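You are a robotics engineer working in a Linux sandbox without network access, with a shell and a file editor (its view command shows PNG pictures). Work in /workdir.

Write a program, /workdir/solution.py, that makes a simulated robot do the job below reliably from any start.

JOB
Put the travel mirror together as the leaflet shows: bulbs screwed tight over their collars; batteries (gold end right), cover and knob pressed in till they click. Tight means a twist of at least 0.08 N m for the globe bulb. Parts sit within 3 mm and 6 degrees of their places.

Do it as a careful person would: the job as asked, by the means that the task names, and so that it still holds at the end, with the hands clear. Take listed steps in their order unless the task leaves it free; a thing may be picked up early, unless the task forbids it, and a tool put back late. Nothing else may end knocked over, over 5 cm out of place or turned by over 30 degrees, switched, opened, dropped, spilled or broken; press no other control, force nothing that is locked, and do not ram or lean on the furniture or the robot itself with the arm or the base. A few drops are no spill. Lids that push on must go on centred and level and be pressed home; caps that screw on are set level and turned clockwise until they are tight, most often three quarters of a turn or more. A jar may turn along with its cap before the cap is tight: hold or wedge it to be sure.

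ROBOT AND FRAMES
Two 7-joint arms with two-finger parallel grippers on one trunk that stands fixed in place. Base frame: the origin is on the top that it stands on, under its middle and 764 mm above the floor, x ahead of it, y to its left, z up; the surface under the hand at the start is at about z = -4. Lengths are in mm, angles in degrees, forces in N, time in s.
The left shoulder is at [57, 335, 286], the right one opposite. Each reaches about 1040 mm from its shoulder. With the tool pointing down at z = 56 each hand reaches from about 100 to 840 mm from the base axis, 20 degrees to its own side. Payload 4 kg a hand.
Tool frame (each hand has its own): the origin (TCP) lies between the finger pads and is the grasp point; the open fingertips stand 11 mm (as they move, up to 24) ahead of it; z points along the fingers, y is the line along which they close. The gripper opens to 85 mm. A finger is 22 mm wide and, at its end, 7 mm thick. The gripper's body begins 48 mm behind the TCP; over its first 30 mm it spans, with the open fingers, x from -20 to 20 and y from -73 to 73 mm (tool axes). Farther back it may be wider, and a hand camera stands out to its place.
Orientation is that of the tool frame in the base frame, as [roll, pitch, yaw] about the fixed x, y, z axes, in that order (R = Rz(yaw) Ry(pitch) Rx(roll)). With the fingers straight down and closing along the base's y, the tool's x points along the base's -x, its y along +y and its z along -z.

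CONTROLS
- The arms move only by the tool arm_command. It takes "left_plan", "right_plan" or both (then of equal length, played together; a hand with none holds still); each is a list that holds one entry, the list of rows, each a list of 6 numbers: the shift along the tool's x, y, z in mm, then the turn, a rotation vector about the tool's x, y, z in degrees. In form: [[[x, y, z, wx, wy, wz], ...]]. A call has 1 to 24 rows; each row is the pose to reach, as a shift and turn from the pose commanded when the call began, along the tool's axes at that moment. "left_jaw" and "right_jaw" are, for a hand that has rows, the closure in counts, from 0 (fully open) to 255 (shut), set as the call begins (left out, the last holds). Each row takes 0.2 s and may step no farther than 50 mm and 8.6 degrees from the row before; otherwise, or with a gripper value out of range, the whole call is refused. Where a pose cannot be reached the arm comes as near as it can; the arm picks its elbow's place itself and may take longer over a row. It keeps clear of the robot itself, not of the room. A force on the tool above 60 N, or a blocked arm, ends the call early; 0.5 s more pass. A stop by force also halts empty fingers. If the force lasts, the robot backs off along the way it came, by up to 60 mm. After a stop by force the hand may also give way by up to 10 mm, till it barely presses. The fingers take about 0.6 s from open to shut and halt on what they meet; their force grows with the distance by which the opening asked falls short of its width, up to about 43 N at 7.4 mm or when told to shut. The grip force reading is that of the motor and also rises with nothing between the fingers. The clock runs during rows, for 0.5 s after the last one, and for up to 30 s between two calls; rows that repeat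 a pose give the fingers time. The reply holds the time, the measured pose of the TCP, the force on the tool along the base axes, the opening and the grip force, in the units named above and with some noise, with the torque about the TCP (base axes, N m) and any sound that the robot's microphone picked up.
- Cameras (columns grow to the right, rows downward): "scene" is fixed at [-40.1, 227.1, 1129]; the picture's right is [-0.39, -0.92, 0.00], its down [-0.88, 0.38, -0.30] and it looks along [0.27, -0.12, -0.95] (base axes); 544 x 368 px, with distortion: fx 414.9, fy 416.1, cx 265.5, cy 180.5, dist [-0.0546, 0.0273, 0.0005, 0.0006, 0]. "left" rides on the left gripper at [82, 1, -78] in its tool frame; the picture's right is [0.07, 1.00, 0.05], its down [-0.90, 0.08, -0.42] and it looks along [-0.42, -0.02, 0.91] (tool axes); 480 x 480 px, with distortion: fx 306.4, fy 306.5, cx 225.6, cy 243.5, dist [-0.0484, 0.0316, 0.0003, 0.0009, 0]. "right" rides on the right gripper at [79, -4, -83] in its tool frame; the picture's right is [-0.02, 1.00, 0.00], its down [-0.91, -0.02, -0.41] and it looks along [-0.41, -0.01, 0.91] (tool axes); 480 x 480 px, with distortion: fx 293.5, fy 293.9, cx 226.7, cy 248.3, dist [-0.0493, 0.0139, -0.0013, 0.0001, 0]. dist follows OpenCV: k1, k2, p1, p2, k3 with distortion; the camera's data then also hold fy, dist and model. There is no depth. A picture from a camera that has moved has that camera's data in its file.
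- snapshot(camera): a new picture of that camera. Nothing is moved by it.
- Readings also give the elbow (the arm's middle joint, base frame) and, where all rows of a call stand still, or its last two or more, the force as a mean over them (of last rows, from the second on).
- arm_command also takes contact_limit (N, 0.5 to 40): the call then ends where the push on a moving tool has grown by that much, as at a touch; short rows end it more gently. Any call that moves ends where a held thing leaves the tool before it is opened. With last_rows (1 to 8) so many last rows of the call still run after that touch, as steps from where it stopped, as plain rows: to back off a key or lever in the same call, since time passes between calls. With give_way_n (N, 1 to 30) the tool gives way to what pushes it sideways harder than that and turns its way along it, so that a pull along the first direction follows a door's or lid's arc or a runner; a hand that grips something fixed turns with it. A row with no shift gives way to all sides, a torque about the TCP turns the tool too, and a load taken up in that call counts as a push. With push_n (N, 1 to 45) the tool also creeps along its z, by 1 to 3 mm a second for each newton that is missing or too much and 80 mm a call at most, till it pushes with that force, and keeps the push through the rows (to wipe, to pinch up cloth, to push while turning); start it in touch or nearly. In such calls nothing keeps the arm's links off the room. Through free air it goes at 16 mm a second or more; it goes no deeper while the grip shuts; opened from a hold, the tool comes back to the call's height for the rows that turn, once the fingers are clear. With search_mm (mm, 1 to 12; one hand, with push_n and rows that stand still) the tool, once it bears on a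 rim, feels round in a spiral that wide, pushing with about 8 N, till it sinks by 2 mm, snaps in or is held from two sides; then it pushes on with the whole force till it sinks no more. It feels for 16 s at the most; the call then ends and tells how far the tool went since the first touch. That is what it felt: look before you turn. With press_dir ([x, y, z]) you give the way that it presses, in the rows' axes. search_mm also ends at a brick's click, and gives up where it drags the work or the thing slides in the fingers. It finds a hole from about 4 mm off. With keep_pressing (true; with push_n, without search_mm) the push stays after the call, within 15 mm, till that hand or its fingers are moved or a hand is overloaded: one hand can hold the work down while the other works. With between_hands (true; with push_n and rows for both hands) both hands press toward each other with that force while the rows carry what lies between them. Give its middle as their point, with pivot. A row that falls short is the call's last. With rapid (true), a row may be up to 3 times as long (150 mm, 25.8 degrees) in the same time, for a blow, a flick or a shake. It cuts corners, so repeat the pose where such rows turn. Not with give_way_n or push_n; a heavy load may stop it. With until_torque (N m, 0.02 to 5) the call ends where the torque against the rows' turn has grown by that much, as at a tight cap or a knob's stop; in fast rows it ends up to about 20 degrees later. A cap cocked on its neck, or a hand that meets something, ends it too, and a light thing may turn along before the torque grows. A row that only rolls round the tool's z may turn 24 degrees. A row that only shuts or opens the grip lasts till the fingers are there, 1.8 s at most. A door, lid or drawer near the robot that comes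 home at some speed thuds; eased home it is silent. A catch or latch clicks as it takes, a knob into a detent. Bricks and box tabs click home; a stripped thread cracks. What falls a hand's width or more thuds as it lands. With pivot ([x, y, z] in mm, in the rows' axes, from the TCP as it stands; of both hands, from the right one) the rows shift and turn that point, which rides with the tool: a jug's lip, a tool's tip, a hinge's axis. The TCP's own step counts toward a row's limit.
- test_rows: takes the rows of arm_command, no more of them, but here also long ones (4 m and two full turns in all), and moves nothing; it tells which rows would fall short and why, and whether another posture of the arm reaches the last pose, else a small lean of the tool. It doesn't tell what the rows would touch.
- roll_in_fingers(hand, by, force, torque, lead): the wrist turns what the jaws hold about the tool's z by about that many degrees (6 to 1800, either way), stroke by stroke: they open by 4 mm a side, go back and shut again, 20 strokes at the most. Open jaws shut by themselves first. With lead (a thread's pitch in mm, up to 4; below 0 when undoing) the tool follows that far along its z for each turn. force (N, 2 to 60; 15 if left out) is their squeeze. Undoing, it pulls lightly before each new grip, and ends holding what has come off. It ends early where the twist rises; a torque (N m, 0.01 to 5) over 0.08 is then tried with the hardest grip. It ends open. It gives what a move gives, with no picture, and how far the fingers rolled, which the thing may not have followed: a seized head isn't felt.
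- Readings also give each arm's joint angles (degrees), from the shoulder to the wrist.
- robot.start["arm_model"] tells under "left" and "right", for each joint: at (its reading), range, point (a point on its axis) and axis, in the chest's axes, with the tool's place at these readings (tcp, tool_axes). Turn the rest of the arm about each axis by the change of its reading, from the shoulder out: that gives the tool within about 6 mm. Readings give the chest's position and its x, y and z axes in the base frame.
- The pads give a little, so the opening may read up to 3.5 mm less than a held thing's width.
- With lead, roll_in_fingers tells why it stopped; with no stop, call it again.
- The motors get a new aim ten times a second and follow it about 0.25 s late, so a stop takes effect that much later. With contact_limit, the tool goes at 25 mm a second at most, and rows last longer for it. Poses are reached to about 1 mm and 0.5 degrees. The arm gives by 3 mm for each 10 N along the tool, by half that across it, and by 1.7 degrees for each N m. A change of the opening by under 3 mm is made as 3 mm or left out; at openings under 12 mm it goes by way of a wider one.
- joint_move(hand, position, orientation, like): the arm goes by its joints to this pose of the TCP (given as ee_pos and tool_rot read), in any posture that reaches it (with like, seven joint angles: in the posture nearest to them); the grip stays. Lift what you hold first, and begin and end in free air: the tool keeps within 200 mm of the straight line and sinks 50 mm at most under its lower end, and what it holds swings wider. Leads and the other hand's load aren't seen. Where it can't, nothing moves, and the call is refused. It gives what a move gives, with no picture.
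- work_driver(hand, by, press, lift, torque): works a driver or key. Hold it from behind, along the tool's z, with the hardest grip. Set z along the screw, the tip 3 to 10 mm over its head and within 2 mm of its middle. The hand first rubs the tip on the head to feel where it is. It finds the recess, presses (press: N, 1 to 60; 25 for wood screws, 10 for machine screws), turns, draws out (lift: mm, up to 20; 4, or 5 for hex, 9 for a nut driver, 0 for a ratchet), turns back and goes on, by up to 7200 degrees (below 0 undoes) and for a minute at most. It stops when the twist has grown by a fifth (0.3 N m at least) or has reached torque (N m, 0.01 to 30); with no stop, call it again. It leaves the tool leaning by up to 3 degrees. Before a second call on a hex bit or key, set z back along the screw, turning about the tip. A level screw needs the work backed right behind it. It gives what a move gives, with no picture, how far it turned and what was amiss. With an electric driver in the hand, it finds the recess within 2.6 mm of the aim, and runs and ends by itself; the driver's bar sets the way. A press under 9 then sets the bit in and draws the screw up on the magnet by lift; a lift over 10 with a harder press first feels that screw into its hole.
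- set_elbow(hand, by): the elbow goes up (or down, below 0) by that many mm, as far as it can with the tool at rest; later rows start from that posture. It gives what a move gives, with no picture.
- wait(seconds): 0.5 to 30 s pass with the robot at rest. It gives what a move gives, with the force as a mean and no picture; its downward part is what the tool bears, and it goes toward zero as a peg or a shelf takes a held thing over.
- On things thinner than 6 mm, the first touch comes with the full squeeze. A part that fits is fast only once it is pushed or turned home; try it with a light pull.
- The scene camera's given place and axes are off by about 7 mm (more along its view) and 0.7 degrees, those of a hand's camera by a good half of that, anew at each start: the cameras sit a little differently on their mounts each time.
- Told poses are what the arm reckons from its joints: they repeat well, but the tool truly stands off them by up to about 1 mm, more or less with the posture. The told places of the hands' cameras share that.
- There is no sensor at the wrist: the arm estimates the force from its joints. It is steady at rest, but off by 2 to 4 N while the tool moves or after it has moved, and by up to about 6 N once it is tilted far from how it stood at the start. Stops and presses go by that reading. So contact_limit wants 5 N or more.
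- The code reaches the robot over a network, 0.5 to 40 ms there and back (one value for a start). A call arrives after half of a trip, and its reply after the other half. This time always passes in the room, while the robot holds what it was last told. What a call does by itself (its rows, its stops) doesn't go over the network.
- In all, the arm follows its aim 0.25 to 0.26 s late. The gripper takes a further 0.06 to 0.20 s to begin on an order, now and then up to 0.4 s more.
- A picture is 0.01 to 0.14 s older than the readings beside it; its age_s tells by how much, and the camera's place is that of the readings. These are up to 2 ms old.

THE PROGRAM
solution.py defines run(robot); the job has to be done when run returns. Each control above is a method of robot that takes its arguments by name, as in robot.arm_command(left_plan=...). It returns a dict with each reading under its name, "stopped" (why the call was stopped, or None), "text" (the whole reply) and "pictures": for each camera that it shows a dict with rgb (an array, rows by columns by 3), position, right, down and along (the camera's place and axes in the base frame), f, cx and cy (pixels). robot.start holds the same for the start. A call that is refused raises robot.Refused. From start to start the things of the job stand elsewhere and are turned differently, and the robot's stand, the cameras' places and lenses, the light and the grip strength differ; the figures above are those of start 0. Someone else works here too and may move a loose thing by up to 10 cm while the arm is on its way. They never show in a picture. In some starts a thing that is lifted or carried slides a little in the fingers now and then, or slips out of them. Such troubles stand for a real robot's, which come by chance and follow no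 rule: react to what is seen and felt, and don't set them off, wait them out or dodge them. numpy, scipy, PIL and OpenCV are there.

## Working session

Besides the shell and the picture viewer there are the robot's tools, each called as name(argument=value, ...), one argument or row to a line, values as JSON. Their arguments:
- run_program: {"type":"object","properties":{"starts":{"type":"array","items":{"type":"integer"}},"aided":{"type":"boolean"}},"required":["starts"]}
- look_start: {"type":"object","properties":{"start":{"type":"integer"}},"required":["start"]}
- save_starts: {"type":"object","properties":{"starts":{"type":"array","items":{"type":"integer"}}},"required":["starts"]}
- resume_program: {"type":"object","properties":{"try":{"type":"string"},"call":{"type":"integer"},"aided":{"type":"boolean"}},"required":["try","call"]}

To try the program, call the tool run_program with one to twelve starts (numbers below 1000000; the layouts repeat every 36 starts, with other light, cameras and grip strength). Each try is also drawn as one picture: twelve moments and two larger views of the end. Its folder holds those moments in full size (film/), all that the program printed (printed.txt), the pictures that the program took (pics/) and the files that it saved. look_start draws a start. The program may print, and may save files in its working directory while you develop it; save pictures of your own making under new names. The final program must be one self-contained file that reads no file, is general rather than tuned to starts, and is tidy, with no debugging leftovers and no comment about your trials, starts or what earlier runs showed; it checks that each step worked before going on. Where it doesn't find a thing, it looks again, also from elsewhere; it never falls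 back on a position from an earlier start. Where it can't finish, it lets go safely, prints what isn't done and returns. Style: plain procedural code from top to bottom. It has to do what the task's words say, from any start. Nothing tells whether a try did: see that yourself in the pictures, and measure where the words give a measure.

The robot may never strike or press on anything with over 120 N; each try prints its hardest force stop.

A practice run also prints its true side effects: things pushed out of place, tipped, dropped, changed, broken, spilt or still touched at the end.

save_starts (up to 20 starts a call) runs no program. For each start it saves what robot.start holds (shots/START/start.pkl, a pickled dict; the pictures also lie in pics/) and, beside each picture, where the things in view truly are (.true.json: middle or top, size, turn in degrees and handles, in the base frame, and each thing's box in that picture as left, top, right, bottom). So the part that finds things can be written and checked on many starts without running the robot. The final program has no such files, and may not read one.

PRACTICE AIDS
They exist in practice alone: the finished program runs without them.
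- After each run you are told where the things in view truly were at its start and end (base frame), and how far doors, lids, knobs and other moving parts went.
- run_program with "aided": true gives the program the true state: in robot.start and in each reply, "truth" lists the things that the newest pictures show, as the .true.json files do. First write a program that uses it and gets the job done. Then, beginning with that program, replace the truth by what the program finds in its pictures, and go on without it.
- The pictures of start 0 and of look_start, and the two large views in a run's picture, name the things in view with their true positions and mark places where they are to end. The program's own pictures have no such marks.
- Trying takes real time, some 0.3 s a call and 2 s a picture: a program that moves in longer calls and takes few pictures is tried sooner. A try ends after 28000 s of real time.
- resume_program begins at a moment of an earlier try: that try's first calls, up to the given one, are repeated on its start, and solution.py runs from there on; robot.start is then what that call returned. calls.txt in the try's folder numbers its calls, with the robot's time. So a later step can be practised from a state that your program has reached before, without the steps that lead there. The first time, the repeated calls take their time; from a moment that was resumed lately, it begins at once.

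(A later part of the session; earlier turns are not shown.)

run_program(
  starts=[36,37,41,42,45,46,54,59,61,64,67,69],
  aided=true,
)

```text
start 36: the program ran to its end; ended at 1305 s after 853 calls; force stops 0; side effects: none; picture: runs/017_start36/film.png
truly, at the start (base frame, mm): travel mirror middle [328.0, 94.0, 22.0], turned -92.0 degrees; chrome collar middle [285.0, -116.0, 12.0], turned -92.0 degrees; chrome collar middle [144.0, -297.0, 4.0], turned -9.0 degrees; chrome collar middle [59.0, -180.0, 4.0], turned 16.0 degrees; chrome collar middle [75.0, -67.0, 4.0], turned 162.0 degrees; chrome collar middle [217.0, -300.0, 12.0], turned -76.0 degrees; chrome collar middle [217.0, -242.0, 12.0], turned -92.0 degrees; globe bulb middle [447.0, 321.0, 34.0], turned -92.0 degrees; globe bulb middle [489.0, 198.0, 23.0], turned 179.0 degrees; globe bulb middle [351.0, 474.0, 23.0], turned -94.0 degrees; globe bulb middle [496.0, 389.0, 25.0], turned -15.0 degrees; globe bulb middle [501.0, 456.0, 23.0], turned 23.0 degrees; globe bulb middle [436.0, 471.0, 23.0], turned -110.0 degrees; battery middle [364.0, -118.0, 11.0], turned -2.0 degrees; battery middle [363.0, -164.0, 11.0], turned 178.0 degrees; battery middle [362.0, -211.0, 11.0], turned 178.0 degrees
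truly, at the end (base frame, mm): travel mirror middle [326.0, 94.0, 22.0], turned -91.0 degrees; chrome collar middle [293.0, 213.0, 33.0], turned -75.0 degrees; chrome collar middle [288.0, -23.0, 33.0], turned 35.0 degrees; chrome collar middle [357.0, 212.0, 33.0], turned 90.0 degrees; chrome collar middle [420.0, 211.0, 33.0], turned 55.0 degrees; chrome collar middle [415.0, -26.0, 33.0], turned 43.0 degrees; chrome collar middle [352.0, -25.0, 33.0], turned 81.0 degrees; globe bulb middle [421.0, 211.0, 53.0], turned 12.0 degrees; globe bulb middle [415.0, -26.0, 53.0], turned 103.0 degrees; globe bulb middle [357.0, 212.0, 56.0], turned 3.0 degrees; globe bulb middle [352.0, -25.0, 53.0], turned -51.0 degrees; globe bulb middle [288.0, -23.0, 53.0], turned 160.0 degrees; globe bulb middle [293.0, 213.0, 53.0], turned -93.0 degrees; battery middle [224.0, 41.0, 32.0], turned -91.0 degrees; battery middle [227.0, 150.0, 33.0], turned -91.0 degrees; battery middle [226.0, 96.0, 32.0], turned -91.0 degrees
Trouble: the part slipped out of the fingers
Trouble: the cover is not where it was seen
Trouble: the cover is not where it was seen
Trouble: the cover is not where it was seen
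Trouble: the cover is not where it was seen
Trouble: the cover is not where it was seen
Trouble: the cover is not where it was seen
Trouble: the cover is not where it was seen
Trouble: the cover is not where it was seen
Trouble: the left arm stopped: out of reach
Trouble: the part slipped out of the fingers
Trouble: the collar is not where it was seen
Not done: 1 x cover.

start 37: the program ran to its end; ended at 1659 s after 1049 calls; force stops 0; side effects: none; picture: runs/017_start37/film.png
truly, at the start (base frame, mm): travel mirror middle [283.0, -34.0, 23.0], turned -91.0 degrees; chrome collar middle [31.0, -229.0, 4.0], turned -27.0 degrees; chrome collar middle [241.0, -304.0, 12.0], turned -91.0 degrees; chrome collar middle [240.0, -367.0, 12.0], turned -91.0 degrees; chrome collar middle [180.0, -240.0, 12.0], turned -91.0 degrees; chrome collar middle [176.0, -435.0, 10.0], turned 177.0 degrees; chrome collar middle [-6.0, -380.0, 4.0], turned 90.0 degrees; globe bulb middle [362.0, 333.0, 24.0], turned 91.0 degrees; globe bulb middle [262.0, 332.0, 24.0], turned -124.0 degrees; globe bulb middle [457.0, 249.0, 24.0], turned -51.0 degrees; globe bulb middle [469.0, 178.0, 14.0], turned -19.0 degrees; globe bulb middle [260.0, 193.0, 34.0], turned -91.0 degrees; globe bulb middle [325.0, 140.0, 24.0], turned -164.0 degrees; battery middle [321.0, -242.0, 12.0], turned -1.0 degrees; battery middle [344.0, -477.0, 3.0], turned -11.0 degrees; battery middle [319.0, -335.0, 12.0], turned 179.0 degrees
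truly, at the end (base frame, mm): travel mirror middle [283.0, -35.0, 23.0], turned -91.0 degrees; chrome collar middle [31.0, -229.0, 4.0], turned -27.0 degrees; chrome collar middle [488.0, 498.0, 12.0], turned -120.0 degrees; chrome collar middle [240.0, -367.0, 12.0], turned -91.0 degrees; chrome collar middle [249.0, 83.0, 33.0], turned 78.0 degrees; chrome collar middle [375.0, 80.0, 33.0], turned 59.0 degrees; chrome collar middle [2.0, -370.0, 4.0], turned 92.0 degrees; globe bulb middle [338.0, 337.0, 24.0], turned 168.0 degrees; globe bulb middle [398.0, 190.0, 34.0], turned -163.0 degrees; globe bulb middle [408.0, -296.0, 21.0], turned 91.0 degrees; globe bulb middle [468.0, 177.0, 12.0], turned -11.0 degrees; globe bulb middle [376.0, 80.0, 53.0], turned 122.0 degrees; globe bulb middle [392.0, 251.0, 48.0], turned 33.0 degrees; battery middle [322.0, -242.0, 12.0], turned -1.0 degrees; battery middle [186.0, 73.0, 32.0], turned -90.0 degrees; battery middle [319.0, -335.0, 12.0], turned 179.0 degrees
ot close on the battery's sides
Trouble: the battery is not where it was seen
Trouble: the fingers did not close on the battery's sides
Trouble: the fingers did not close on the battery's sides
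Trouble: the fingers did not close on the battery's sides
Trouble: the fingers did not close on the battery's sides
Trouble: the fingers did not close on the battery's sides
Trouble: the mirror is not where it was
Trouble: the knob is not where it was seen
Trouble: the mirror is not where it was
Trouble: the knob is not where it was seen
Trouble: the knob is not where it was seen
Trouble: the knob is not where it was seen
Trouble: the knob is not where it was seen
Trouble: the mirror is not where it was
Trouble: the knob is not where it was seen
Trouble: the left arm stopped: out of reach
Trouble: the collar is not where it was seen
Trouble: the mirror is not where it was
Trouble: the part slipped out of the fingers
Trouble: the fingers did not close on the collar's sides
Trouble: the mirror is not where it was
Trouble: the collar is not where it was seen
Trouble: the fingers did not close on the collar's sides
Trouble: the collar is not where it was seen
Trouble: the left arm stopped: out of reach
Trouble: no way was found to take the collar
Trouble: no way was found to take the collar
Trouble: no way was found to take the collar
Trouble: no way was found to take the collar
Trouble: no way was found to take the collar
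Trouble: the collar is not where it was seen
Trouble: no way was found to take the collar
Trouble: no way was found to take the collar
Trouble: no way was found to take the collar
Trouble: the collar is not where it was seen
Trouble: the collar is not where it was seen
Trouble: no way was found to take the collar
Trouble: no way was found to take the collar
Trouble: no way was found to take the collar
Trouble: no way was found to take the collar
Trouble: no way was found to take the collar
Trouble: no way was found to take the collar
Trouble: the bulb lies otherwise than it seemed
Trouble: the bulb is not where it was seen
Trouble: the bulb does not go down where it was to be set
Trouble: the bulb does not go down where it was to be set
Trouble: the bulb does not go down where it was to be set
Trouble: the bulb does not go down where it was to be set
Trouble: the bulb does not go down where it was to be set
Trouble: the bulb could not be set down
Not done: 4 x battery.
Not done: 1 x cover.
Not done: 1 x knob.
Not done: 4 x collar.
Not done: 5 x bulb.

start 41: the program ran to its end; ended at 946 s after 577 calls; force stops 0; side effects: none; picture: runs/017_start41/film.png
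truly, at the start (base frame, mm): travel mirror middle [317.0, 130.0, 27.0], turned -82.0 degrees; chrome collar middle [253.0, -293.0, 16.0], turned 91.0 degrees; chrome collar middle [320.0, -162.0, 16.0], turned -82.0 degrees; chrome collar middle [309.0, -274.0, 16.0], turned -157.0 degrees; chrome collar middle [244.0, -105.0, 16.0], turned -82.0 degrees; chrome collar middle [136.0, -164.0, 7.0], turned 156.0 degrees; chrome collar middle [67.0, -211.0, 7.0], turned 106.0 degrees; globe bulb middle [372.0, 536.0, 28.0], turned -91.0 degrees; globe bulb middle [439.0, 437.0, 28.0], turned 130.0 degrees; globe bulb middle [249.0, 502.0, 28.0], turned -61.0 degrees; globe bulb middle [305.0, 521.0, 28.0], turned -151.0 degrees; globe bulb middle [253.0, 364.0, 39.0], turned -157.0 degrees; globe bulb middle [325.0, 321.0, 28.0], turned -179.0 degrees; battery middle [393.0, -82.0, 15.0], turned 8.0 degrees; battery middle [431.0, -267.0, 15.0], turned 5.0 degrees; battery middle [407.0, -180.0, 15.0], turned -172.0 degrees
truly, at the end (base frame, mm): travel mirror middle [321.0, 127.0, 27.0], turned -81.0 degrees; chrome collar middle [253.0, -292.0, 16.0], turned 91.0 degrees; chrome collar middle [320.0, -162.0, 16.0], turned -82.0 degrees; chrome collar middle [309.0, -274.0, 16.0], turned -157.0 degrees; chrome collar middle [244.0, -105.0, 16.0], turned -82.0 degrees; chrome collar middle [136.0, -164.0, 7.0], turned 156.0 degrees; chrome collar middle [67.0, -211.0, 7.0], turned 106.0 degrees; globe bulb middle [346.0, 536.0, 28.0], turned -178.0 degrees; globe bulb middle [437.0, 435.0, 27.0], turned -149.0 degrees; globe bulb middle [238.0, 494.0, 27.0], turned -140.0 degrees; globe bulb middle [309.0, 498.0, 25.0], turned -68.0 degrees; globe bulb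 middle [253.0, 364.0, 39.0], turned -157.0 degrees; globe bulb middle [326.0, 324.0, 28.0], turned 89.0 degrees; battery middle [393.0, -82.0, 15.0], turned 8.0 degrees; battery middle [431.0, -268.0, 15.0], turned 5.0 degrees; battery middle [208.0, 166.0, 37.0], turned -82.0 degrees
 the battery
Trouble: the battery is not where it was seen
Trouble: no way was found to take the battery
Trouble: no way was found to take the battery
Trouble: no way was found to take the battery
Trouble: no way was found to take the battery
Trouble: no way was found to take the battery
Trouble: no way was found to take the battery
Trouble: no way was found to take the battery
Trouble: no way was found to take the battery
Trouble: no way was found to take the battery
Trouble: no way was found to take the battery
Trouble: no way was found to take the battery
Trouble: no way was found to take the battery
Trouble: no way was found to take the battery
Trouble: no way was found to take the knob
Trouble: the knob is not where it was seen
Trouble: no way was found to take the knob
Trouble: no way was found to take the knob
Trouble: no way was found to take the knob
Trouble: no way was found to take the knob
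Trouble: no way was found to take the knob
Trouble: the knob is not where it was seen
Trouble: no way was found to take the knob
Trouble: no way was found to take the collar
Trouble: no way was found to take the collar
Trouble: no way was found to take the collar
Trouble: no way was found to take the collar
Trouble: no way was found to take the collar
Trouble: no way was found to take the collar
Trouble: no way was found to take the collar
Trouble: no way was found to take the collar
Trouble: no way was found to take the collar
Trouble: no way was found to take the collar
Trouble: no way was found to take the collar
Trouble: no way was found to take the collar
Trouble: no way was found to take the collar
Trouble: no way was found to take the collar
Trouble: no way was found to take the collar
Trouble: no way was found to take the collar
Trouble: no way was found to take the collar
Trouble: no way was found to take the collar
Trouble: no way was found to take the collar
Trouble: no way was found to take the collar
Trouble: no way was found to take the collar
Trouble: no way was found to take the collar
Trouble: no way was found to take the collar
Trouble: no way was found to take the collar
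Trouble: no way was found to take the collar
Trouble: no way was found to take the collar
Trouble: no way was found to take the collar
Trouble: no way was found to take the collar
Trouble: no way was found to take the collar
Trouble: no way was found to take the collar
Not done: 2 x battery.
Not done: 1 x cover.
Not done: 1 x knob.
Not done: 6 x collar.
Not done: 6 x bulb.

start 42: the program ran to its end; ended at 1851 s after 966 calls; force stops 0; side effects: none; picture: runs/017_start42/film.png
truly, at the start (base frame, mm): travel mirror middle [306.0, 41.0, 18.0], turned -93.0 degrees; chrome collar middle [258.0, -168.0, 7.0], turned -93.0 degrees; chrome collar middle [254.0, -232.0, 7.0], turned -93.0 degrees; chrome collar middle [251.0, -296.0, 7.0], turned -93.0 degrees; chrome collar middle [197.0, -367.0, 4.0], turned 102.0 degrees; chrome collar middle [190.0, -229.0, 7.0], turned -93.0 degrees; globe bulb middle [495.0, 225.0, 21.0], turned -18.0 degrees; globe bulb middle [631.0, 311.0, 7.0], turned -69.0 degrees; globe bulb middle [403.0, 203.0, 17.0], turned -91.0 degrees; globe bulb middle [479.0, 418.0, 19.0], turned 57.0 degrees; globe bulb middle [331.0, 214.0, 18.0], turned -107.0 degrees; globe bulb middle [395.0, 390.0, 18.0], turned 77.0 degrees; battery middle [337.0, -172.0, 6.0], turned -3.0 degrees; battery middle [335.0, -219.0, 6.0], turned 177.0 degrees; battery middle [379.0, -401.0, -2.0], turned -127.0 degrees; battery middle [330.0, -312.0, 6.0], turned -3.0 degrees
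truly, at the end (base frame, mm): travel mirror middle [305.0, 41.0, 18.0], turned -93.0 degrees; chrome collar middle [403.0, 155.0, 28.0], turned 39.0 degrees; chrome collar middle [339.0, 158.0, 28.0], turned 174.0 degrees; chrome collar middle [312.0, -446.0, 7.0], turned -119.0 degrees; globe bulb middle [495.0, 225.0, 21.0], turned -19.0 degrees; globe bulb middle [363.0, 338.0, 29.0], turned -115.0 degrees; globe bulb middle [339.0, 158.0, 48.0], turned -58.0 degrees; globe bulb middle [403.0, 155.0, 48.0], turned 125.0 degrees; battery cover middle [206.0, 72.0, 30.0], turned -93.0 degrees; dimmer knob middle [199.0, -74.0, 29.0], turned -50.0 degrees; dragon t-shirt middle [31.0, -700.0, 32.0], its own corners (two of the hem, then the upper outer ends) [[-102.0, -649.0, -7.0], [32.0, -682.0, -7.0], [-59.0, -772.0, -6.0], [-34.0, -618.0, -8.0]], the middle of its top edge [170.0, -716.0, 0.0], 13% lying open; laptop middle [346.0, -642.0, -1.0], turned -100.0 degrees; laptop power button middle [394.0, -819.0, 0.0], slid to -0.0 (shut 0.0, open 2.0)
truly, parts that move: laptop lid turns from 0 (shut) to 125 (open) degrees: 110.1 at the start, 110.1 to 110.1 on the way, 110.1 at the end; lint roller's sticky roll turns from 0 (shut) to 360 (open) degrees: 0 at the start, -11.9 to 8.6 on the way, 8.6 at the end; iron heat dial turns from 0 (shut) to 270 (open) degrees: 0 at the start, 0 to 0 on the way, 0 at the end; laptop power button slides from 0 (shut) to 2 (open) mm: -0 at the start, -0 to -0 on the way, -0 at the end
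Trouble: the part slipped out of the fingers
Trouble: the collar is not where it was seen
Trouble: no hand can look at that place
Trouble: no hand can look at that place
Trouble: no hand can look at that place
Trouble: no hand can look at that place
Trouble: no way was found to take the bulb
Trouble: the fingers did not close on the bulb's sides
Trouble: the part slipped out of the fingers
Trouble: the bulb is not where it was seen
Trouble: no way was found to take the bulb
Trouble: no way was found to take the bulb
Trouble: no way was found to take the bulb
Trouble: no way was found to take the bulb
Trouble: no way was found to take the bulb
Trouble: no way was found to take the bulb
Trouble: no way was found to take the bulb
Trouble: no way was found to take the bulb
Trouble: no way was found to take the bulb
Trouble: no way was found to take the bulb
Trouble: no way was found to take the bulb
Not done: 1 x collar.
Not done: 2 x bulb.

start 45: the program ran to its end; ended at 1555 s after 995 calls; force stops 0; side effects: none; picture: runs/017_start45/film.png
truly, at the start (base frame, mm): travel mirror middle [374.0, -325.0, 25.0], turned -81.0 degrees; chrome collar middle [144.0, -501.0, 5.0], turned -177.0 degrees; chrome collar middle [381.0, -618.0, 14.0], turned -81.0 degrees; chrome collar middle [159.0, -671.0, 5.0], turned -159.0 degrees; chrome collar middle [382.0, -723.0, 14.0], turned -41.0 degrees; chrome collar middle [315.0, -628.0, 14.0], turned -81.0 degrees; chrome collar middle [327.0, -738.0, 14.0], turned 127.0 degrees; globe bulb middle [439.0, 58.0, 23.0], turned 16.0 degrees; globe bulb middle [497.0, -25.0, 26.0], turned 158.0 degrees; globe bulb middle [495.0, -107.0, 26.0], turned 166.0 degrees; globe bulb middle [348.0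, 63.0, 25.0], turned -171.0 degrees; globe bulb middle [306.0, -91.0, 37.0], turned -85.0 degrees; globe bulb middle [304.0, 5.0, 52.0], turned 65.0 degrees; battery middle [453.0, -539.0, 13.0], turned 9.0 degrees; battery middle [461.0, -586.0, 13.0], turned -171.0 degrees; battery middle [469.0, -635.0, 13.0], turned -171.0 degrees
truly, at the end (base frame, mm): travel mirror middle [372.0, -326.0, 25.0], turned -81.0 degrees; chrome collar middle [355.0, -455.0, 36.0], turned -48.0 degrees; chrome collar middle [487.0, -434.0, 36.0], turned 48.0 degrees; chrome collar middle [422.0, -445.0, 36.0], turned -17.0 degrees; chrome collar middle [382.0, -198.0, 36.0], turned -61.0 degrees; chrome collar middle [448.0, -188.0, 36.0], turned 61.0 degrees; globe bulb middle [382.0, -198.0, 57.0], turned 51.0 degrees; globe bulb middle [421.0, -444.0, 57.0], turned -168.0 degrees; globe bulb middle [488.0, -433.0, 57.0], turned -37.0 degrees; globe bulb middle [316.0, -209.0, 57.0], turned 147.0 degrees; globe bulb middle [448.0, -187.0, 57.0], turned 131.0 degrees; globe bulb middle [355.0, -455.0, 57.0], turned -122.0 degrees; battery middle [250.0, -231.0, 36.0], turned -82.0 degrees; battery middle [277.0, -400.0, 37.0], turned -81.0 degrees; battery middle [259.0, -287.0, 35.0], turned -81.0 degrees; battery middle [471.0, 172.0, 4.0], turned -21.0 degrees
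Trouble: no way was found to take the battery
Trouble: no way was found to take the battery
Trouble: no way was found to take the battery
Trouble: no way was found to take the battery
Trouble: no way was found to take the battery
Trouble: no way was found to take the battery
Trouble: the battery is not where it was seen
Trouble: no way was found to take the battery
Trouble: no way was found to take the battery
Trouble: the battery is not where it was seen
Trouble: the battery is not where it was seen
Trouble: no way was found to take the battery
Trouble: no way was found to take the battery
Trouble: the battery is not where it was seen
Trouble: the battery is not where it was seen
Trouble: the battery is not where it was seen
Trouble: the battery is not where it was seen
Trouble: no way was found to take the bulb
Trouble: the bulb is not where it was seen
Trouble: the bulb is not where it was seen
Trouble: the bulb is not where it was seen
Trouble: the bulb lies otherwise than it seemed
Not done: 1 x battery.
Not done: 1 x cover.

start 46: the program ran to its end; ended at 1323 s after 815 calls; force stops 0; side effects: none; picture: runs/017_start46/film.png
truly, at the start (base frame, mm): travel mirror middle [294.0, 143.0, 20.0], turned -90.0 degrees; chrome collar middle [253.0, -79.0, 9.0], turned -90.0 degrees; chrome collar middle [253.0, -147.0, 9.0], turned -90.0 degrees; chrome collar middle [47.0, -225.0, 0.0], turned 76.0 degrees; chrome collar middle [274.0, -296.0, 5.0], turned -36.0 degrees; chrome collar middle [185.0, -146.0, 9.0], turned -90.0 degrees; globe bulb middle [285.0, 515.0, 21.0], turned -50.0 degrees; globe bulb middle [415.0, 460.0, 31.0], turned -90.0 degrees; globe bulb middle [469.0, 382.0, 21.0], turned 135.0 degrees; globe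 bulb middle [341.0, 460.0, 31.0], turned -90.0 degrees; globe bulb middle [374.0, 547.0, 21.0], turned 51.0 degrees; globe bulb middle [427.0, 519.0, 17.0], turned 131.0 degrees; battery middle [338.0, -79.0, 8.0], turned 0.0 degrees; battery middle [337.0, -129.0, 8.0], turned 180.0 degrees; battery middle [366.0, -289.0, 6.0], turned -81.0 degrees; battery middle [323.0, -269.0, 8.0], turned -105.0 degrees
truly, at the end (base frame, mm): travel mirror middle [293.0, 145.0, 20.0], turned -90.0 degrees; chrome collar middle [323.0, 21.0, 30.0], turned 29.0 degrees; chrome collar middle [390.0, 271.0, 30.0], turned -135.0 degrees; chrome collar middle [256.0, 20.0, 30.0], turned 106.0 degrees; chrome collar middle [323.0, 270.0, 30.0], turned -70.0 degrees; chrome collar middle [255.0, 270.0, 30.0], turned -106.0 degrees; chrome collar middle [390.0, 20.0, 30.0], turned 28.0 degrees; globe bulb middle [323.0, 20.0, 52.0], turned -170.0 degrees; globe bulb middle [323.0, 270.0, 52.0], turned 127.0 degrees; globe bulb middle [256.0, 20.0, 52.0], turned 0.0 degrees; globe bulb middle [390.0, 270.0, 52.0], turned 157.0 degrees; globe bulb middle [390.0, 20.0, 52.0], turned -111.0 degrees; globe bulb middle [255.0, 270.0, 52.0], turned -171.0 degrees; battery cover middle [187.0, 173.0, 32.0], turned 90.0 degrees; dimmer knob middle [187.0, 18.0, 31.0], turned -16.0 degrees; dragon t-shirt middle [54.0, -609.0, 33.0], its own corners (two of the hem, then the upper outer ends) [[-81.0, -564.0, -7.0], [55.0, -591.0, -7.0], [-32.0, -685.0, -5.0], [-15.0, -530.0, -7.0]], the middle of its top edge [193.0, -619.0, 1.0], 13% lying open
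Trouble: the battery lies otherwise than it seemed
Trouble: the battery is not where it was seen
Trouble: the battery is not where it was seen
Trouble: the battery is not where it was seen
Trouble: the battery is not where it was seen
Trouble: the left arm stopped: out of reach
Trouble: the bulb is not where it was seen
Taking another viewpoint: it found no way there; nothing moved

start 54: the program ran to its end; ended at 1404 s after 873 calls; force stops 0; side effects: none; picture: runs/017_start54/film.png
truly, at the start (base frame, mm): travel mirror middle [331.0, 210.0, 26.0], turned -104.0 degrees; chrome collar middle [242.0, 13.0, 16.0], turned -104.0 degrees; chrome collar middle [226.0, -50.0, 16.0], turned -104.0 degrees; chrome collar middle [159.0, -157.0, 16.0], turned 44.0 degrees; chrome collar middle [7.0, 88.0, 7.0], turned 163.0 degrees; chrome collar middle [164.0, -34.0, 16.0], turned -104.0 degrees; chrome collar middle [148.0, -97.0, 16.0], turned -104.0 degrees; globe bulb middle [517.0, 327.0, 24.0], turned -110.0 degrees; globe bulb middle [555.0, 429.0, 28.0], turned -82.0 degrees; globe bulb middle [469.0, 543.0, 27.0], turned -50.0 degrees; globe bulb middle [389.0, 556.0, 29.0], turned 55.0 degrees; globe bulb middle [372.0, 393.0, 29.0], turned -152.0 degrees; globe bulb middle [555.0, 551.0, 27.0], turned 27.0 degrees; battery middle [320.0, -7.0, 15.0], turned -14.0 degrees; battery middle [308.0, -52.0, 15.0], turned 166.0 degrees; battery middle [256.0, -239.0, 6.0], turned -144.0 degrees
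truly, at the end (base frame, mm): travel mirror middle [334.0, 203.0, 26.0], turned -105.0 degrees; chrome collar middle [329.0, 327.0, 36.0], turned -106.0 degrees; chrome collar middle [392.0, 63.0, 36.0], turned 30.0 degrees; chrome collar middle [454.0, 295.0, 36.0], turned 13.0 degrees; chrome collar middle [268.0, 97.0, 36.0], turned 147.0 degrees; chrome collar middle [392.0, 310.0, 36.0], turned -135.0 degrees; chrome collar middle [331.0, 80.0, 36.0], turned 15.0 degrees; globe bulb middle [330.0, 327.0, 57.0], turned 133.0 degrees; globe bulb middle [330.0, 80.0, 57.0], turned -123.0 degrees; globe bulb middle [392.0, 311.0, 57.0], turned -127.0 degrees; globe bulb middle [454.0, 294.0, 57.0], turned 4.0 degrees; globe bulb middle [185.0, -240.0, 25.0], turned 171.0 degrees; globe bulb middle [392.0, 63.0, 57.0], turned 55.0 degrees; battery middle [221.0, 175.0, 36.0], turned -105.0 degrees; battery middle [309.0, -53.0, 15.0], turned 166.0 degrees; battery middle [235.0, 228.0, 36.0], turned -105.0 degrees
Trouble: no way was found to take the battery
Trouble: no way was found to take the battery
Trouble: no way was found to take the battery
Trouble: no way was found to take the battery
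Trouble: no way was found to take the battery
Trouble: no way was found to take the battery
Trouble: no way was found to take the battery
Trouble: no way was found to take the battery
Trouble: no way was found to take the battery
Trouble: no way was found to take the battery
Trouble: no way was found to take the battery
Trouble: no way was found to take the battery
Trouble: no way was found to take the battery
Trouble: no way was found to take the battery
Trouble: no way was found to take the battery
Trouble: no way was found to take the battery
Trouble: no way was found to take the battery
Trouble: the bulb lies otherwise than it seemed
Trouble: the bulb lies otherwise than it seemed
Trouble: no way was found to take the bulb
Trouble: the bulb lies otherwise than it seemed
Trouble: the bulb does not go down where it was to be set
Trouble: the bulb does not go down where it was to be set
Trouble: the bulb does not go down where it was to be set
Trouble: the bulb does not go down where it was to be set
Trouble: the bulb does not go down where it was to be set
Trouble: the bulb could not be set down
Not done: 1 x battery.
Not done: 1 x cover.
Not done: 1 x bulb.

start 59: the program ran to its end; ended at 1500 s after 919 calls; force stops 0; side effects: none; picture: runs/017_start59/film.png
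truly, at the start (base frame, mm): travel mirror middle [347.0, -145.0, 20.0], turned -84.0 degrees; chrome collar middle [330.0, -359.0, 10.0], turned -84.0 degrees; chrome collar middle [336.0, -422.0, 10.0], turned -84.0 degrees; chrome collar middle [319.0, -541.0, 10.0], turned 1.0 degrees; chrome collar middle [163.0, -337.0, 1.0], turned -43.0 degrees; chrome collar middle [279.0, -492.0, 10.0], turned -84.0 degrees; globe bulb middle [437.0, 94.0, 31.0], turned -84.0 degrees; globe bulb middle [484.0, 188.0, 21.0], turned -21.0 degrees; globe bulb middle [298.0, 248.0, 21.0], turned 176.0 degrees; globe bulb middle [360.0, 157.0, 31.0], turned -84.0 degrees; globe bulb middle [308.0, 34.0, 29.0], turned 4.0 degrees; globe bulb middle [383.0, 240.0, 21.0], turned 78.0 degrees; battery middle [409.0, -350.0, 9.0], turned 6.0 degrees; battery middle [414.0, -397.0, 9.0], turned -174.0 degrees; battery middle [424.0, -563.0, 5.0], turned 73.0 degrees; battery middle [423.0, -490.0, 9.0], turned 6.0 degrees
truly, at the end (base frame, mm): travel mirror middle [348.0, -146.0, 20.0], turned -85.0 degrees; chrome collar middle [387.0, -261.0, 30.0], turned 14.0 degrees; chrome collar middle [301.0, -32.0, 30.0], turned -110.0 degrees; chrome collar middle [365.0, -26.0, 30.0], turned -9.0 degrees; chrome collar middle [323.0, -266.0, 30.0], turned 18.0 degrees; chrome collar middle [450.0, -255.0, 30.0], turned -148.0 degrees; chrome collar middle [428.0, -20.0, 30.0], turned -123.0 degrees; globe bulb middle [428.0, -20.0, 50.0], turned -66.0 degrees; globe bulb middle [301.0, -32.0, 50.0], turned -122.0 degrees; globe bulb middle [450.0, -255.0, 50.0], turned -138.0 degrees; globe bulb middle [365.0, -26.0, 50.0], turned -67.0 degrees; globe bulb middle [323.0,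 -267.0, 50.0], turned 5.0 degrees; globe bulb middle [387.0, -261.0, 50.0], turned 44.0 degrees; battery middle [248.0, -156.0, 29.0], turned -85.0 degrees; battery middle [243.0, -102.0, 30.0], turned -85.0 degrees; battery middle [253.0, -210.0, 29.0], turned -85.0 degrees
Trouble: the right arm stopped: out of reach
Trouble: the right arm stopped: out of reach
Trouble: the right arm stopped: out of reach
Trouble: the right arm stopped: out of reach
Trouble: the right arm stopped: out of reach
Trouble: the right arm stopped: out of reach
Trouble: the right arm stopped: out of reach
Trouble: the right arm stopped: out of reach
Trouble: the right arm stopped: out of reach
Trouble: the left arm stopped: out of reach
Trouble: the left arm stopped: out of reach
Trouble: no way was found to take the bulb
Trouble: no way was found to take the bulb
Trouble: the bulb is not where it was seen
Trouble: the bulb is not where it was seen
Trouble: no way was found to take the bulb
Trouble: the bulb lies otherwise than it seemed
Trouble: no way was found to take the bulb
Trouble: the bulb is not where it was seen
Not done: 1 x cover.

start 61: the program ran to its end; ended at 1437 s after 900 calls; force stops 0; side effects: none; picture: runs/017_start61/film.png
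truly, at the start (base frame, mm): travel mirror middle [439.0, -1.0, 22.0], turned 129.0 degrees; chrome collar middle [493.0, 268.0, 2.0], turned -86.0 degrees; chrome collar middle [289.0, 244.0, 11.0], turned 129.0 degrees; chrome collar middle [247.0, 296.0, 11.0], turned 129.0 degrees; chrome collar middle [177.0, 365.0, 2.0], turned -4.0 degrees; chrome collar middle [403.0, 378.0, 2.0], turned 45.0 degrees; chrome collar middle [377.0, 449.0, 2.0], turned 33.0 degrees; globe bulb middle [500.0, -259.0, 34.0], turned 80.0 degrees; globe bulb middle [488.0, -331.0, 22.0], turned 165.0 degrees; globe bulb middle [663.0, -298.0, 19.0], turned 34.0 degrees; globe bulb middle [714.0, -302.0, 23.0], turned -110.0 degrees; globe bulb middle [613.0, -166.0, 34.0], turned -62.0 degrees; globe bulb middle [544.0, -388.0, 23.0], turned 147.0 degrees; battery middle [267.0, 140.0, 10.0], turned -141.0 degrees; battery middle [237.0, 178.0, 10.0], turned 39.0 degrees; battery middle [206.0, 215.0, 10.0], turned 39.0 degrees
truly, at the end (base frame, mm): 
 arm stopped: out of reach
Trouble: the right arm stopped: out of reach
Trouble: the battery is not where it was seen
Trouble: the right arm stopped: out of reach
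Trouble: the right arm stopped: out of reach
Trouble: the right arm stopped: out of reach
Trouble: the battery is not where it was seen
Trouble: the battery is not where it was seen
Trouble: it found no way there; nothing moved
Trouble: the right arm stopped: out of reach
Trouble: the right arm stopped: out of reach
Trouble: the right arm stopped: out of reach
Trouble: the right arm stopped: out of reach
Trouble: the right arm stopped: out of reach
Trouble: no way was found to take the battery
Trouble: the right arm stopped: out of reach
Trouble: the right arm stopped: out of reach
Trouble: the right arm stopped: out of reach
Trouble: the right arm stopped: out of reach
Trouble: it found no way there; nothing moved
Trouble: it found no way there; nothing moved
Trouble: the right arm stopped: out of reach
Trouble: the right arm stopped: out of reach
Trouble: the right arm stopped: out of reach
Trouble: the right arm stopped: out of reach
Trouble: the right arm stopped: out of reach
Trouble: the right arm stopped: out of reach
Trouble: the right arm stopped: out of reach
Trouble: the part slipped out of the fingers
Trouble: the collar is not where it was seen
Trouble: it found no way there; nothing moved
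Taking another viewpoint: it found no way there; nothing moved
Trouble: the right arm stopped: out of reach
Trouble: it found no way there; nothing moved
Trouble: it found no way there; nothing moved
Trouble: it found no way there; nothing moved
Trouble: it found no way there; nothing moved
Trouble: it found no way there; nothing moved
Trouble: the right arm stopped: stopped in row 1 (right hand): the arm was blocked (upper arm on something outside); the commanded pose is now the measured one
Trouble: the bulb does not stand upright in its socket
Trouble: the bulb is not where it was seen
Trouble: no way was found to take the bulb
Trouble: the fingers met something on their way to the bulb
Trouble: the bulb does not go down where it was to be set
Trouble: the bulb does not go down where it was to be set
Trouble: the bulb does not go down where it was to be set
Trouble: the bulb does not go down where it was to be set
Trouble: the bulb does not go down where it was to be set
Trouble: the bulb could not be set down
Not done: 1 x battery.
Not done: 1 x cover.
Not done: 1 x collar.
Not done: 6 x bulb.

start 64: the program ran to its end; ended at 1227 s after 760 calls; force stops 0; side effects: none; picture: runs/017_start64/film.png
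truly, at the start (base frame, mm): travel mirror middle [378.0, 136.0, 25.0], turned -103.0 degrees; chrome collar middle [289.0, -73.0, 14.0], turned -103.0 degrees; chrome collar middle [274.0, -139.0, 14.0], turned -103.0 degrees; chrome collar middle [259.0, -205.0, 14.0], turned -103.0 degrees; chrome collar middle [206.0, -241.0, 14.0], turned 22.0 degrees; chrome collar middle [112.0, -77.0, 5.0], turned -8.0 degrees; chrome collar middle [193.0, -189.0, 14.0], turned -103.0 degrees; globe bulb middle [542.0, 293.0, 26.0], turned 95.0 degrees; globe bulb middle [601.0, 472.0, 26.0], turned -163.0 degrees; globe bulb middle [476.0, 364.0, 37.0], turned 8.0 degrees; globe bulb middle [488.0, 520.0, 27.0], turned 50.0 degrees; globe bulb middle [386.0, 318.0, 26.0], turned -104.0 degrees; globe bulb middle [420.0, 453.0, 37.0], turned -87.0 degrees; battery middle [372.0, -91.0, 14.0], turned -13.0 degrees; battery middle [360.0, -139.0, 14.0], turned 167.0 degrees; battery middle [337.0, -287.0, 14.0], turned 154.0 degrees
truly, at the end (base frame, mm): travel mirror middle [375.0, 137.0, 25.0], turned -103.0 degrees; chrome collar middle [366.0, 267.0, 36.0], turned -116.0 degrees; chrome collar middle [377.0, 8.0, 36.0], turned 4.0 degrees; chrome collar middle [311.0, 22.0, 36.0], turned 3.0 degrees; chrome collar middle [433.0, 251.0, 36.0], turned -6.0 degrees; chrome collar middle [442.0, -8.0, 36.0], turned 119.0 degrees; chrome collar middle [498.0, 236.0, 36.0], turned -131.0 degrees; globe bulb middle [442.0, -7.0, 58.0], turned -106.0 degrees; globe bulb middle [310.0, 23.0, 58.0], turned 108.0 degrees; globe bulb middle [432.0, 252.0, 58.0], turned 69.0 degrees; globe bulb middle [376.0, 8.0, 58.0], turned 88.0 degrees; globe bulb middle [367.0,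 267.0, 58.0], turned 21.0 degrees; globe bulb middle [498.0, 237.0, 58.0], turned -46.0 degrees; battery cover middle [278.0, 187.0, 38.0], turned 77.0 degrees; dimmer knob middle [243.0, 36.0, 37.0], turned -26.0 degrees; dragon t-shirt middle [-20.0, -546.0, 39.0], its own corners (two of the hem, then the upper outer ends) [[-143.0, -473.0, -1.0], [-16.0, -528.0, -1.0], [-121.0, -601.0, 0.0], [-71.0, -454.0, -1.0]], the middle of its top edge [113.0, -585.0, 7.0], 13% lying open

start 67: the program ran to its end; ended at 1377 s after 842 calls; force stops 0; side effects: none; picture: runs/017_start67/film.png
truly, at the start (base frame, mm): travel mirror middle [334.0, -116.0, 19.0], turned -89.0 degrees; chrome collar middle [145.0, -149.0, -1.0], turned -111.0 degrees; chrome collar middle [298.0, -401.0, 8.0], turned -89.0 degrees; chrome collar middle [299.0, -467.0, 8.0], turned -89.0 degrees; chrome collar middle [39.0, -242.0, -1.0], turned -154.0 degrees; chrome collar middle [233.0, -467.0, 8.0], turned -89.0 degrees; globe bulb middle [344.0, 276.0, 16.0], turned 84.0 degrees; globe bulb middle [491.0, 152.0, 16.0], turned 84.0 degrees; globe bulb middle [351.0, 58.0, 16.0], turned -111.0 degrees; globe bulb middle [374.0, 194.0, 30.0], turned -89.0 degrees; globe bulb middle [464.0, 261.0, 16.0], turned -96.0 degrees; globe bulb middle [302.0, 194.0, 30.0], turned -89.0 degrees; battery middle [380.0, -333.0, 7.0], turned 1.0 degrees; battery middle [381.0, -381.0, 7.0], turned -179.0 degrees; battery middle [407.0, -558.0, -2.0], turned 131.0 degrees; battery middle [382.0, -478.0, 7.0], turned 1.0 degrees
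truly, at the end (base frame, mm): travel mirror middle [334.0, -117.0, 19.0], turned -89.0 degrees; chrome collar middle [296.0, 5.0, 29.0], turned -95.0 degrees; chrome collar middle [428.0, 7.0, 29.0], turned -58.0 degrees; chrome collar middle [430.0, -237.0, 29.0], turned 62.0 degrees; chrome collar middle [298.0, -240.0, 29.0], turned 177.0 degrees; chrome collar middle [365.0, -239.0, 29.0], turned -78.0 degrees; chrome collar middle [362.0, 5.0, 29.0], turned -105.0 degrees; globe bulb middle [364.0, -239.0, 50.0], turned -141.0 degrees; globe bulb middle [299.0, -239.0, 50.0], turned -15.0 degrees; globe bulb middle [296.0, 5.0, 50.0], turned 79.0 degrees; globe bulb middle [427.0, 7.0, 50.0], turned 152.0 degrees; globe bulb middle [430.0, -238.0, 50.0], turned -121.0 degrees; globe bulb middle [361.0, 6.0, 50.0], turned 152.0 degrees; battery middle [230.0, -119.0, 28.0], turned -89.0 degrees; battery middle [230.0, -63.0, 28.0], turned -89.0 degrees; battery middle [313.0, -547.0, -2.0], turned -167.0 degrees
Trouble: the battery is not where it was seen
Trouble: no way was found to take the battery
Trouble: no way was found to take the battery
Trouble: no way was found to take the battery
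Trouble: no way was found to take the battery
Trouble: no way was found to take the battery
Trouble: no way was found to take the battery
Trouble: no way was found to take the battery
Trouble: no way was found to take the battery
Trouble: no way was found to take the battery
Trouble: no way was found to take the battery
Trouble: no way was found to take the battery
Trouble: no way was found to take the battery
Trouble: no way was found to take the battery
Trouble: no way was found to take the battery
Trouble: no way was found to take the battery
Trouble: the collar does not go over its socket
Trouble: the bulb lies otherwise than it seemed
Not done: 1 x battery.
Not done: 1 x cover.

start 69: the program ran to its end; ended at 1511 s after 958 calls; force stops 0; side effects: none; picture: runs/017_start69/film.png
truly, at the start (base frame, mm): travel mirror middle [349.0, 111.0, 25.0], turned -102.0 degrees; chrome collar middle [113.0, 18.0, 6.0], turned -2.0 degrees; chrome collar middle [118.0, -248.0, 13.0], turned -90.0 degrees; chrome collar middle [239.0, -211.0, 15.0], turned -102.0 degrees; chrome collar middle [92.0, -71.0, 6.0], turned -81.0 degrees; chrome collar middle [190.0, -135.0, 15.0], turned -102.0 degrees; globe bulb middle [563.0, 351.0, 26.0], turned 164.0 degrees; globe bulb middle [516.0, 438.0, 23.0], turned 138.0 degrees; globe bulb middle [439.0, 326.0, 37.0], turned -102.0 degrees; globe bulb middle [392.0, 508.0, 26.0], turned 87.0 degrees; globe bulb middle [371.0, 342.0, 37.0], turned -102.0 degrees; globe bulb middle [386.0, 410.0, 37.0], turned -102.0 degrees; battery middle [345.0, -103.0, 14.0], turned -12.0 degrees; battery middle [334.0, -149.0, 14.0], turned 168.0 degrees; battery middle [324.0, -195.0, 14.0], turned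 168.0 degrees; battery middle [345.0, -343.0, 6.0], turned 162.0 degrees
truly, at the end (base frame, mm): travel mirror middle [350.0, 111.0, 25.0], turned -103.0 degrees; chrome collar middle [414.0, -24.0, 36.0], turned 91.0 degrees; chrome collar middle [117.0, -249.0, 12.0], turned -92.0 degrees; chrome collar middle [466.0, 206.0, 36.0], turned -145.0 degrees; chrome collar middle [351.0, -10.0, 36.0], turned -3.0 degrees; chrome collar middle [341.0, 234.0, 36.0], turned -101.0 degrees; chrome collar middle [404.0, 220.0, 36.0], turned -50.0 degrees; globe bulb middle [307.0, -112.0, 23.0], turned 20.0 degrees; globe bulb middle [414.0, -25.0, 56.0], turned -94.0 degrees; globe bulb middle [404.0, 220.0, 56.0], turned -7.0 degrees; globe bulb middle [352.0, -11.0, 56.0], turned 75.0 degrees; globe bulb middle [466.0, 206.0, 56.0], turned 2.0 degrees; globe bulb middle [342.0, 234.0, 56.0], turned -34.0 degrees; battery cover middle [258.0, 159.0, 37.0], turned 77.0 degrees; dimmer knob middle [226.0, 16.0, 36.0], turned -25.0 degrees; dragon t-shirt middle [-44.0, -574.0, 40.0], its own corners (two of the hem, then the upper outer ends) [[-167.0, -502.0, 1.0], [-40.0, -557.0, 0.0], [-145.0, -630.0, 2.0], [-95.0, -483.0, 0.0]], the middle of its top edge [90.0, -613.0, 8.0], 13% lying open
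truly, parts that move: laptop lid turns from 0 (shut) to 125 (open) degrees: 110.1 at the start, 110.1 to 110.1 on the way, 110.1 at the end; lint roller's sticky roll turns from 0 (shut) to 360 (open) degrees: 0 at the start, 0 to 0 on the way, 0 at the end; iron heat dial turns from 0 (shut) to 270 (open) degrees: 0 at the start, 0 to 0 on the way, 0 at the end
Trouble: the collar is not where it was seen
Trouble: the collar is not where it was seen
Trouble: the left arm stopped: out of reach
Trouble: the collar is not where it was seen
Not done: 1 x collar.
Not done: 1 x bulb.
```

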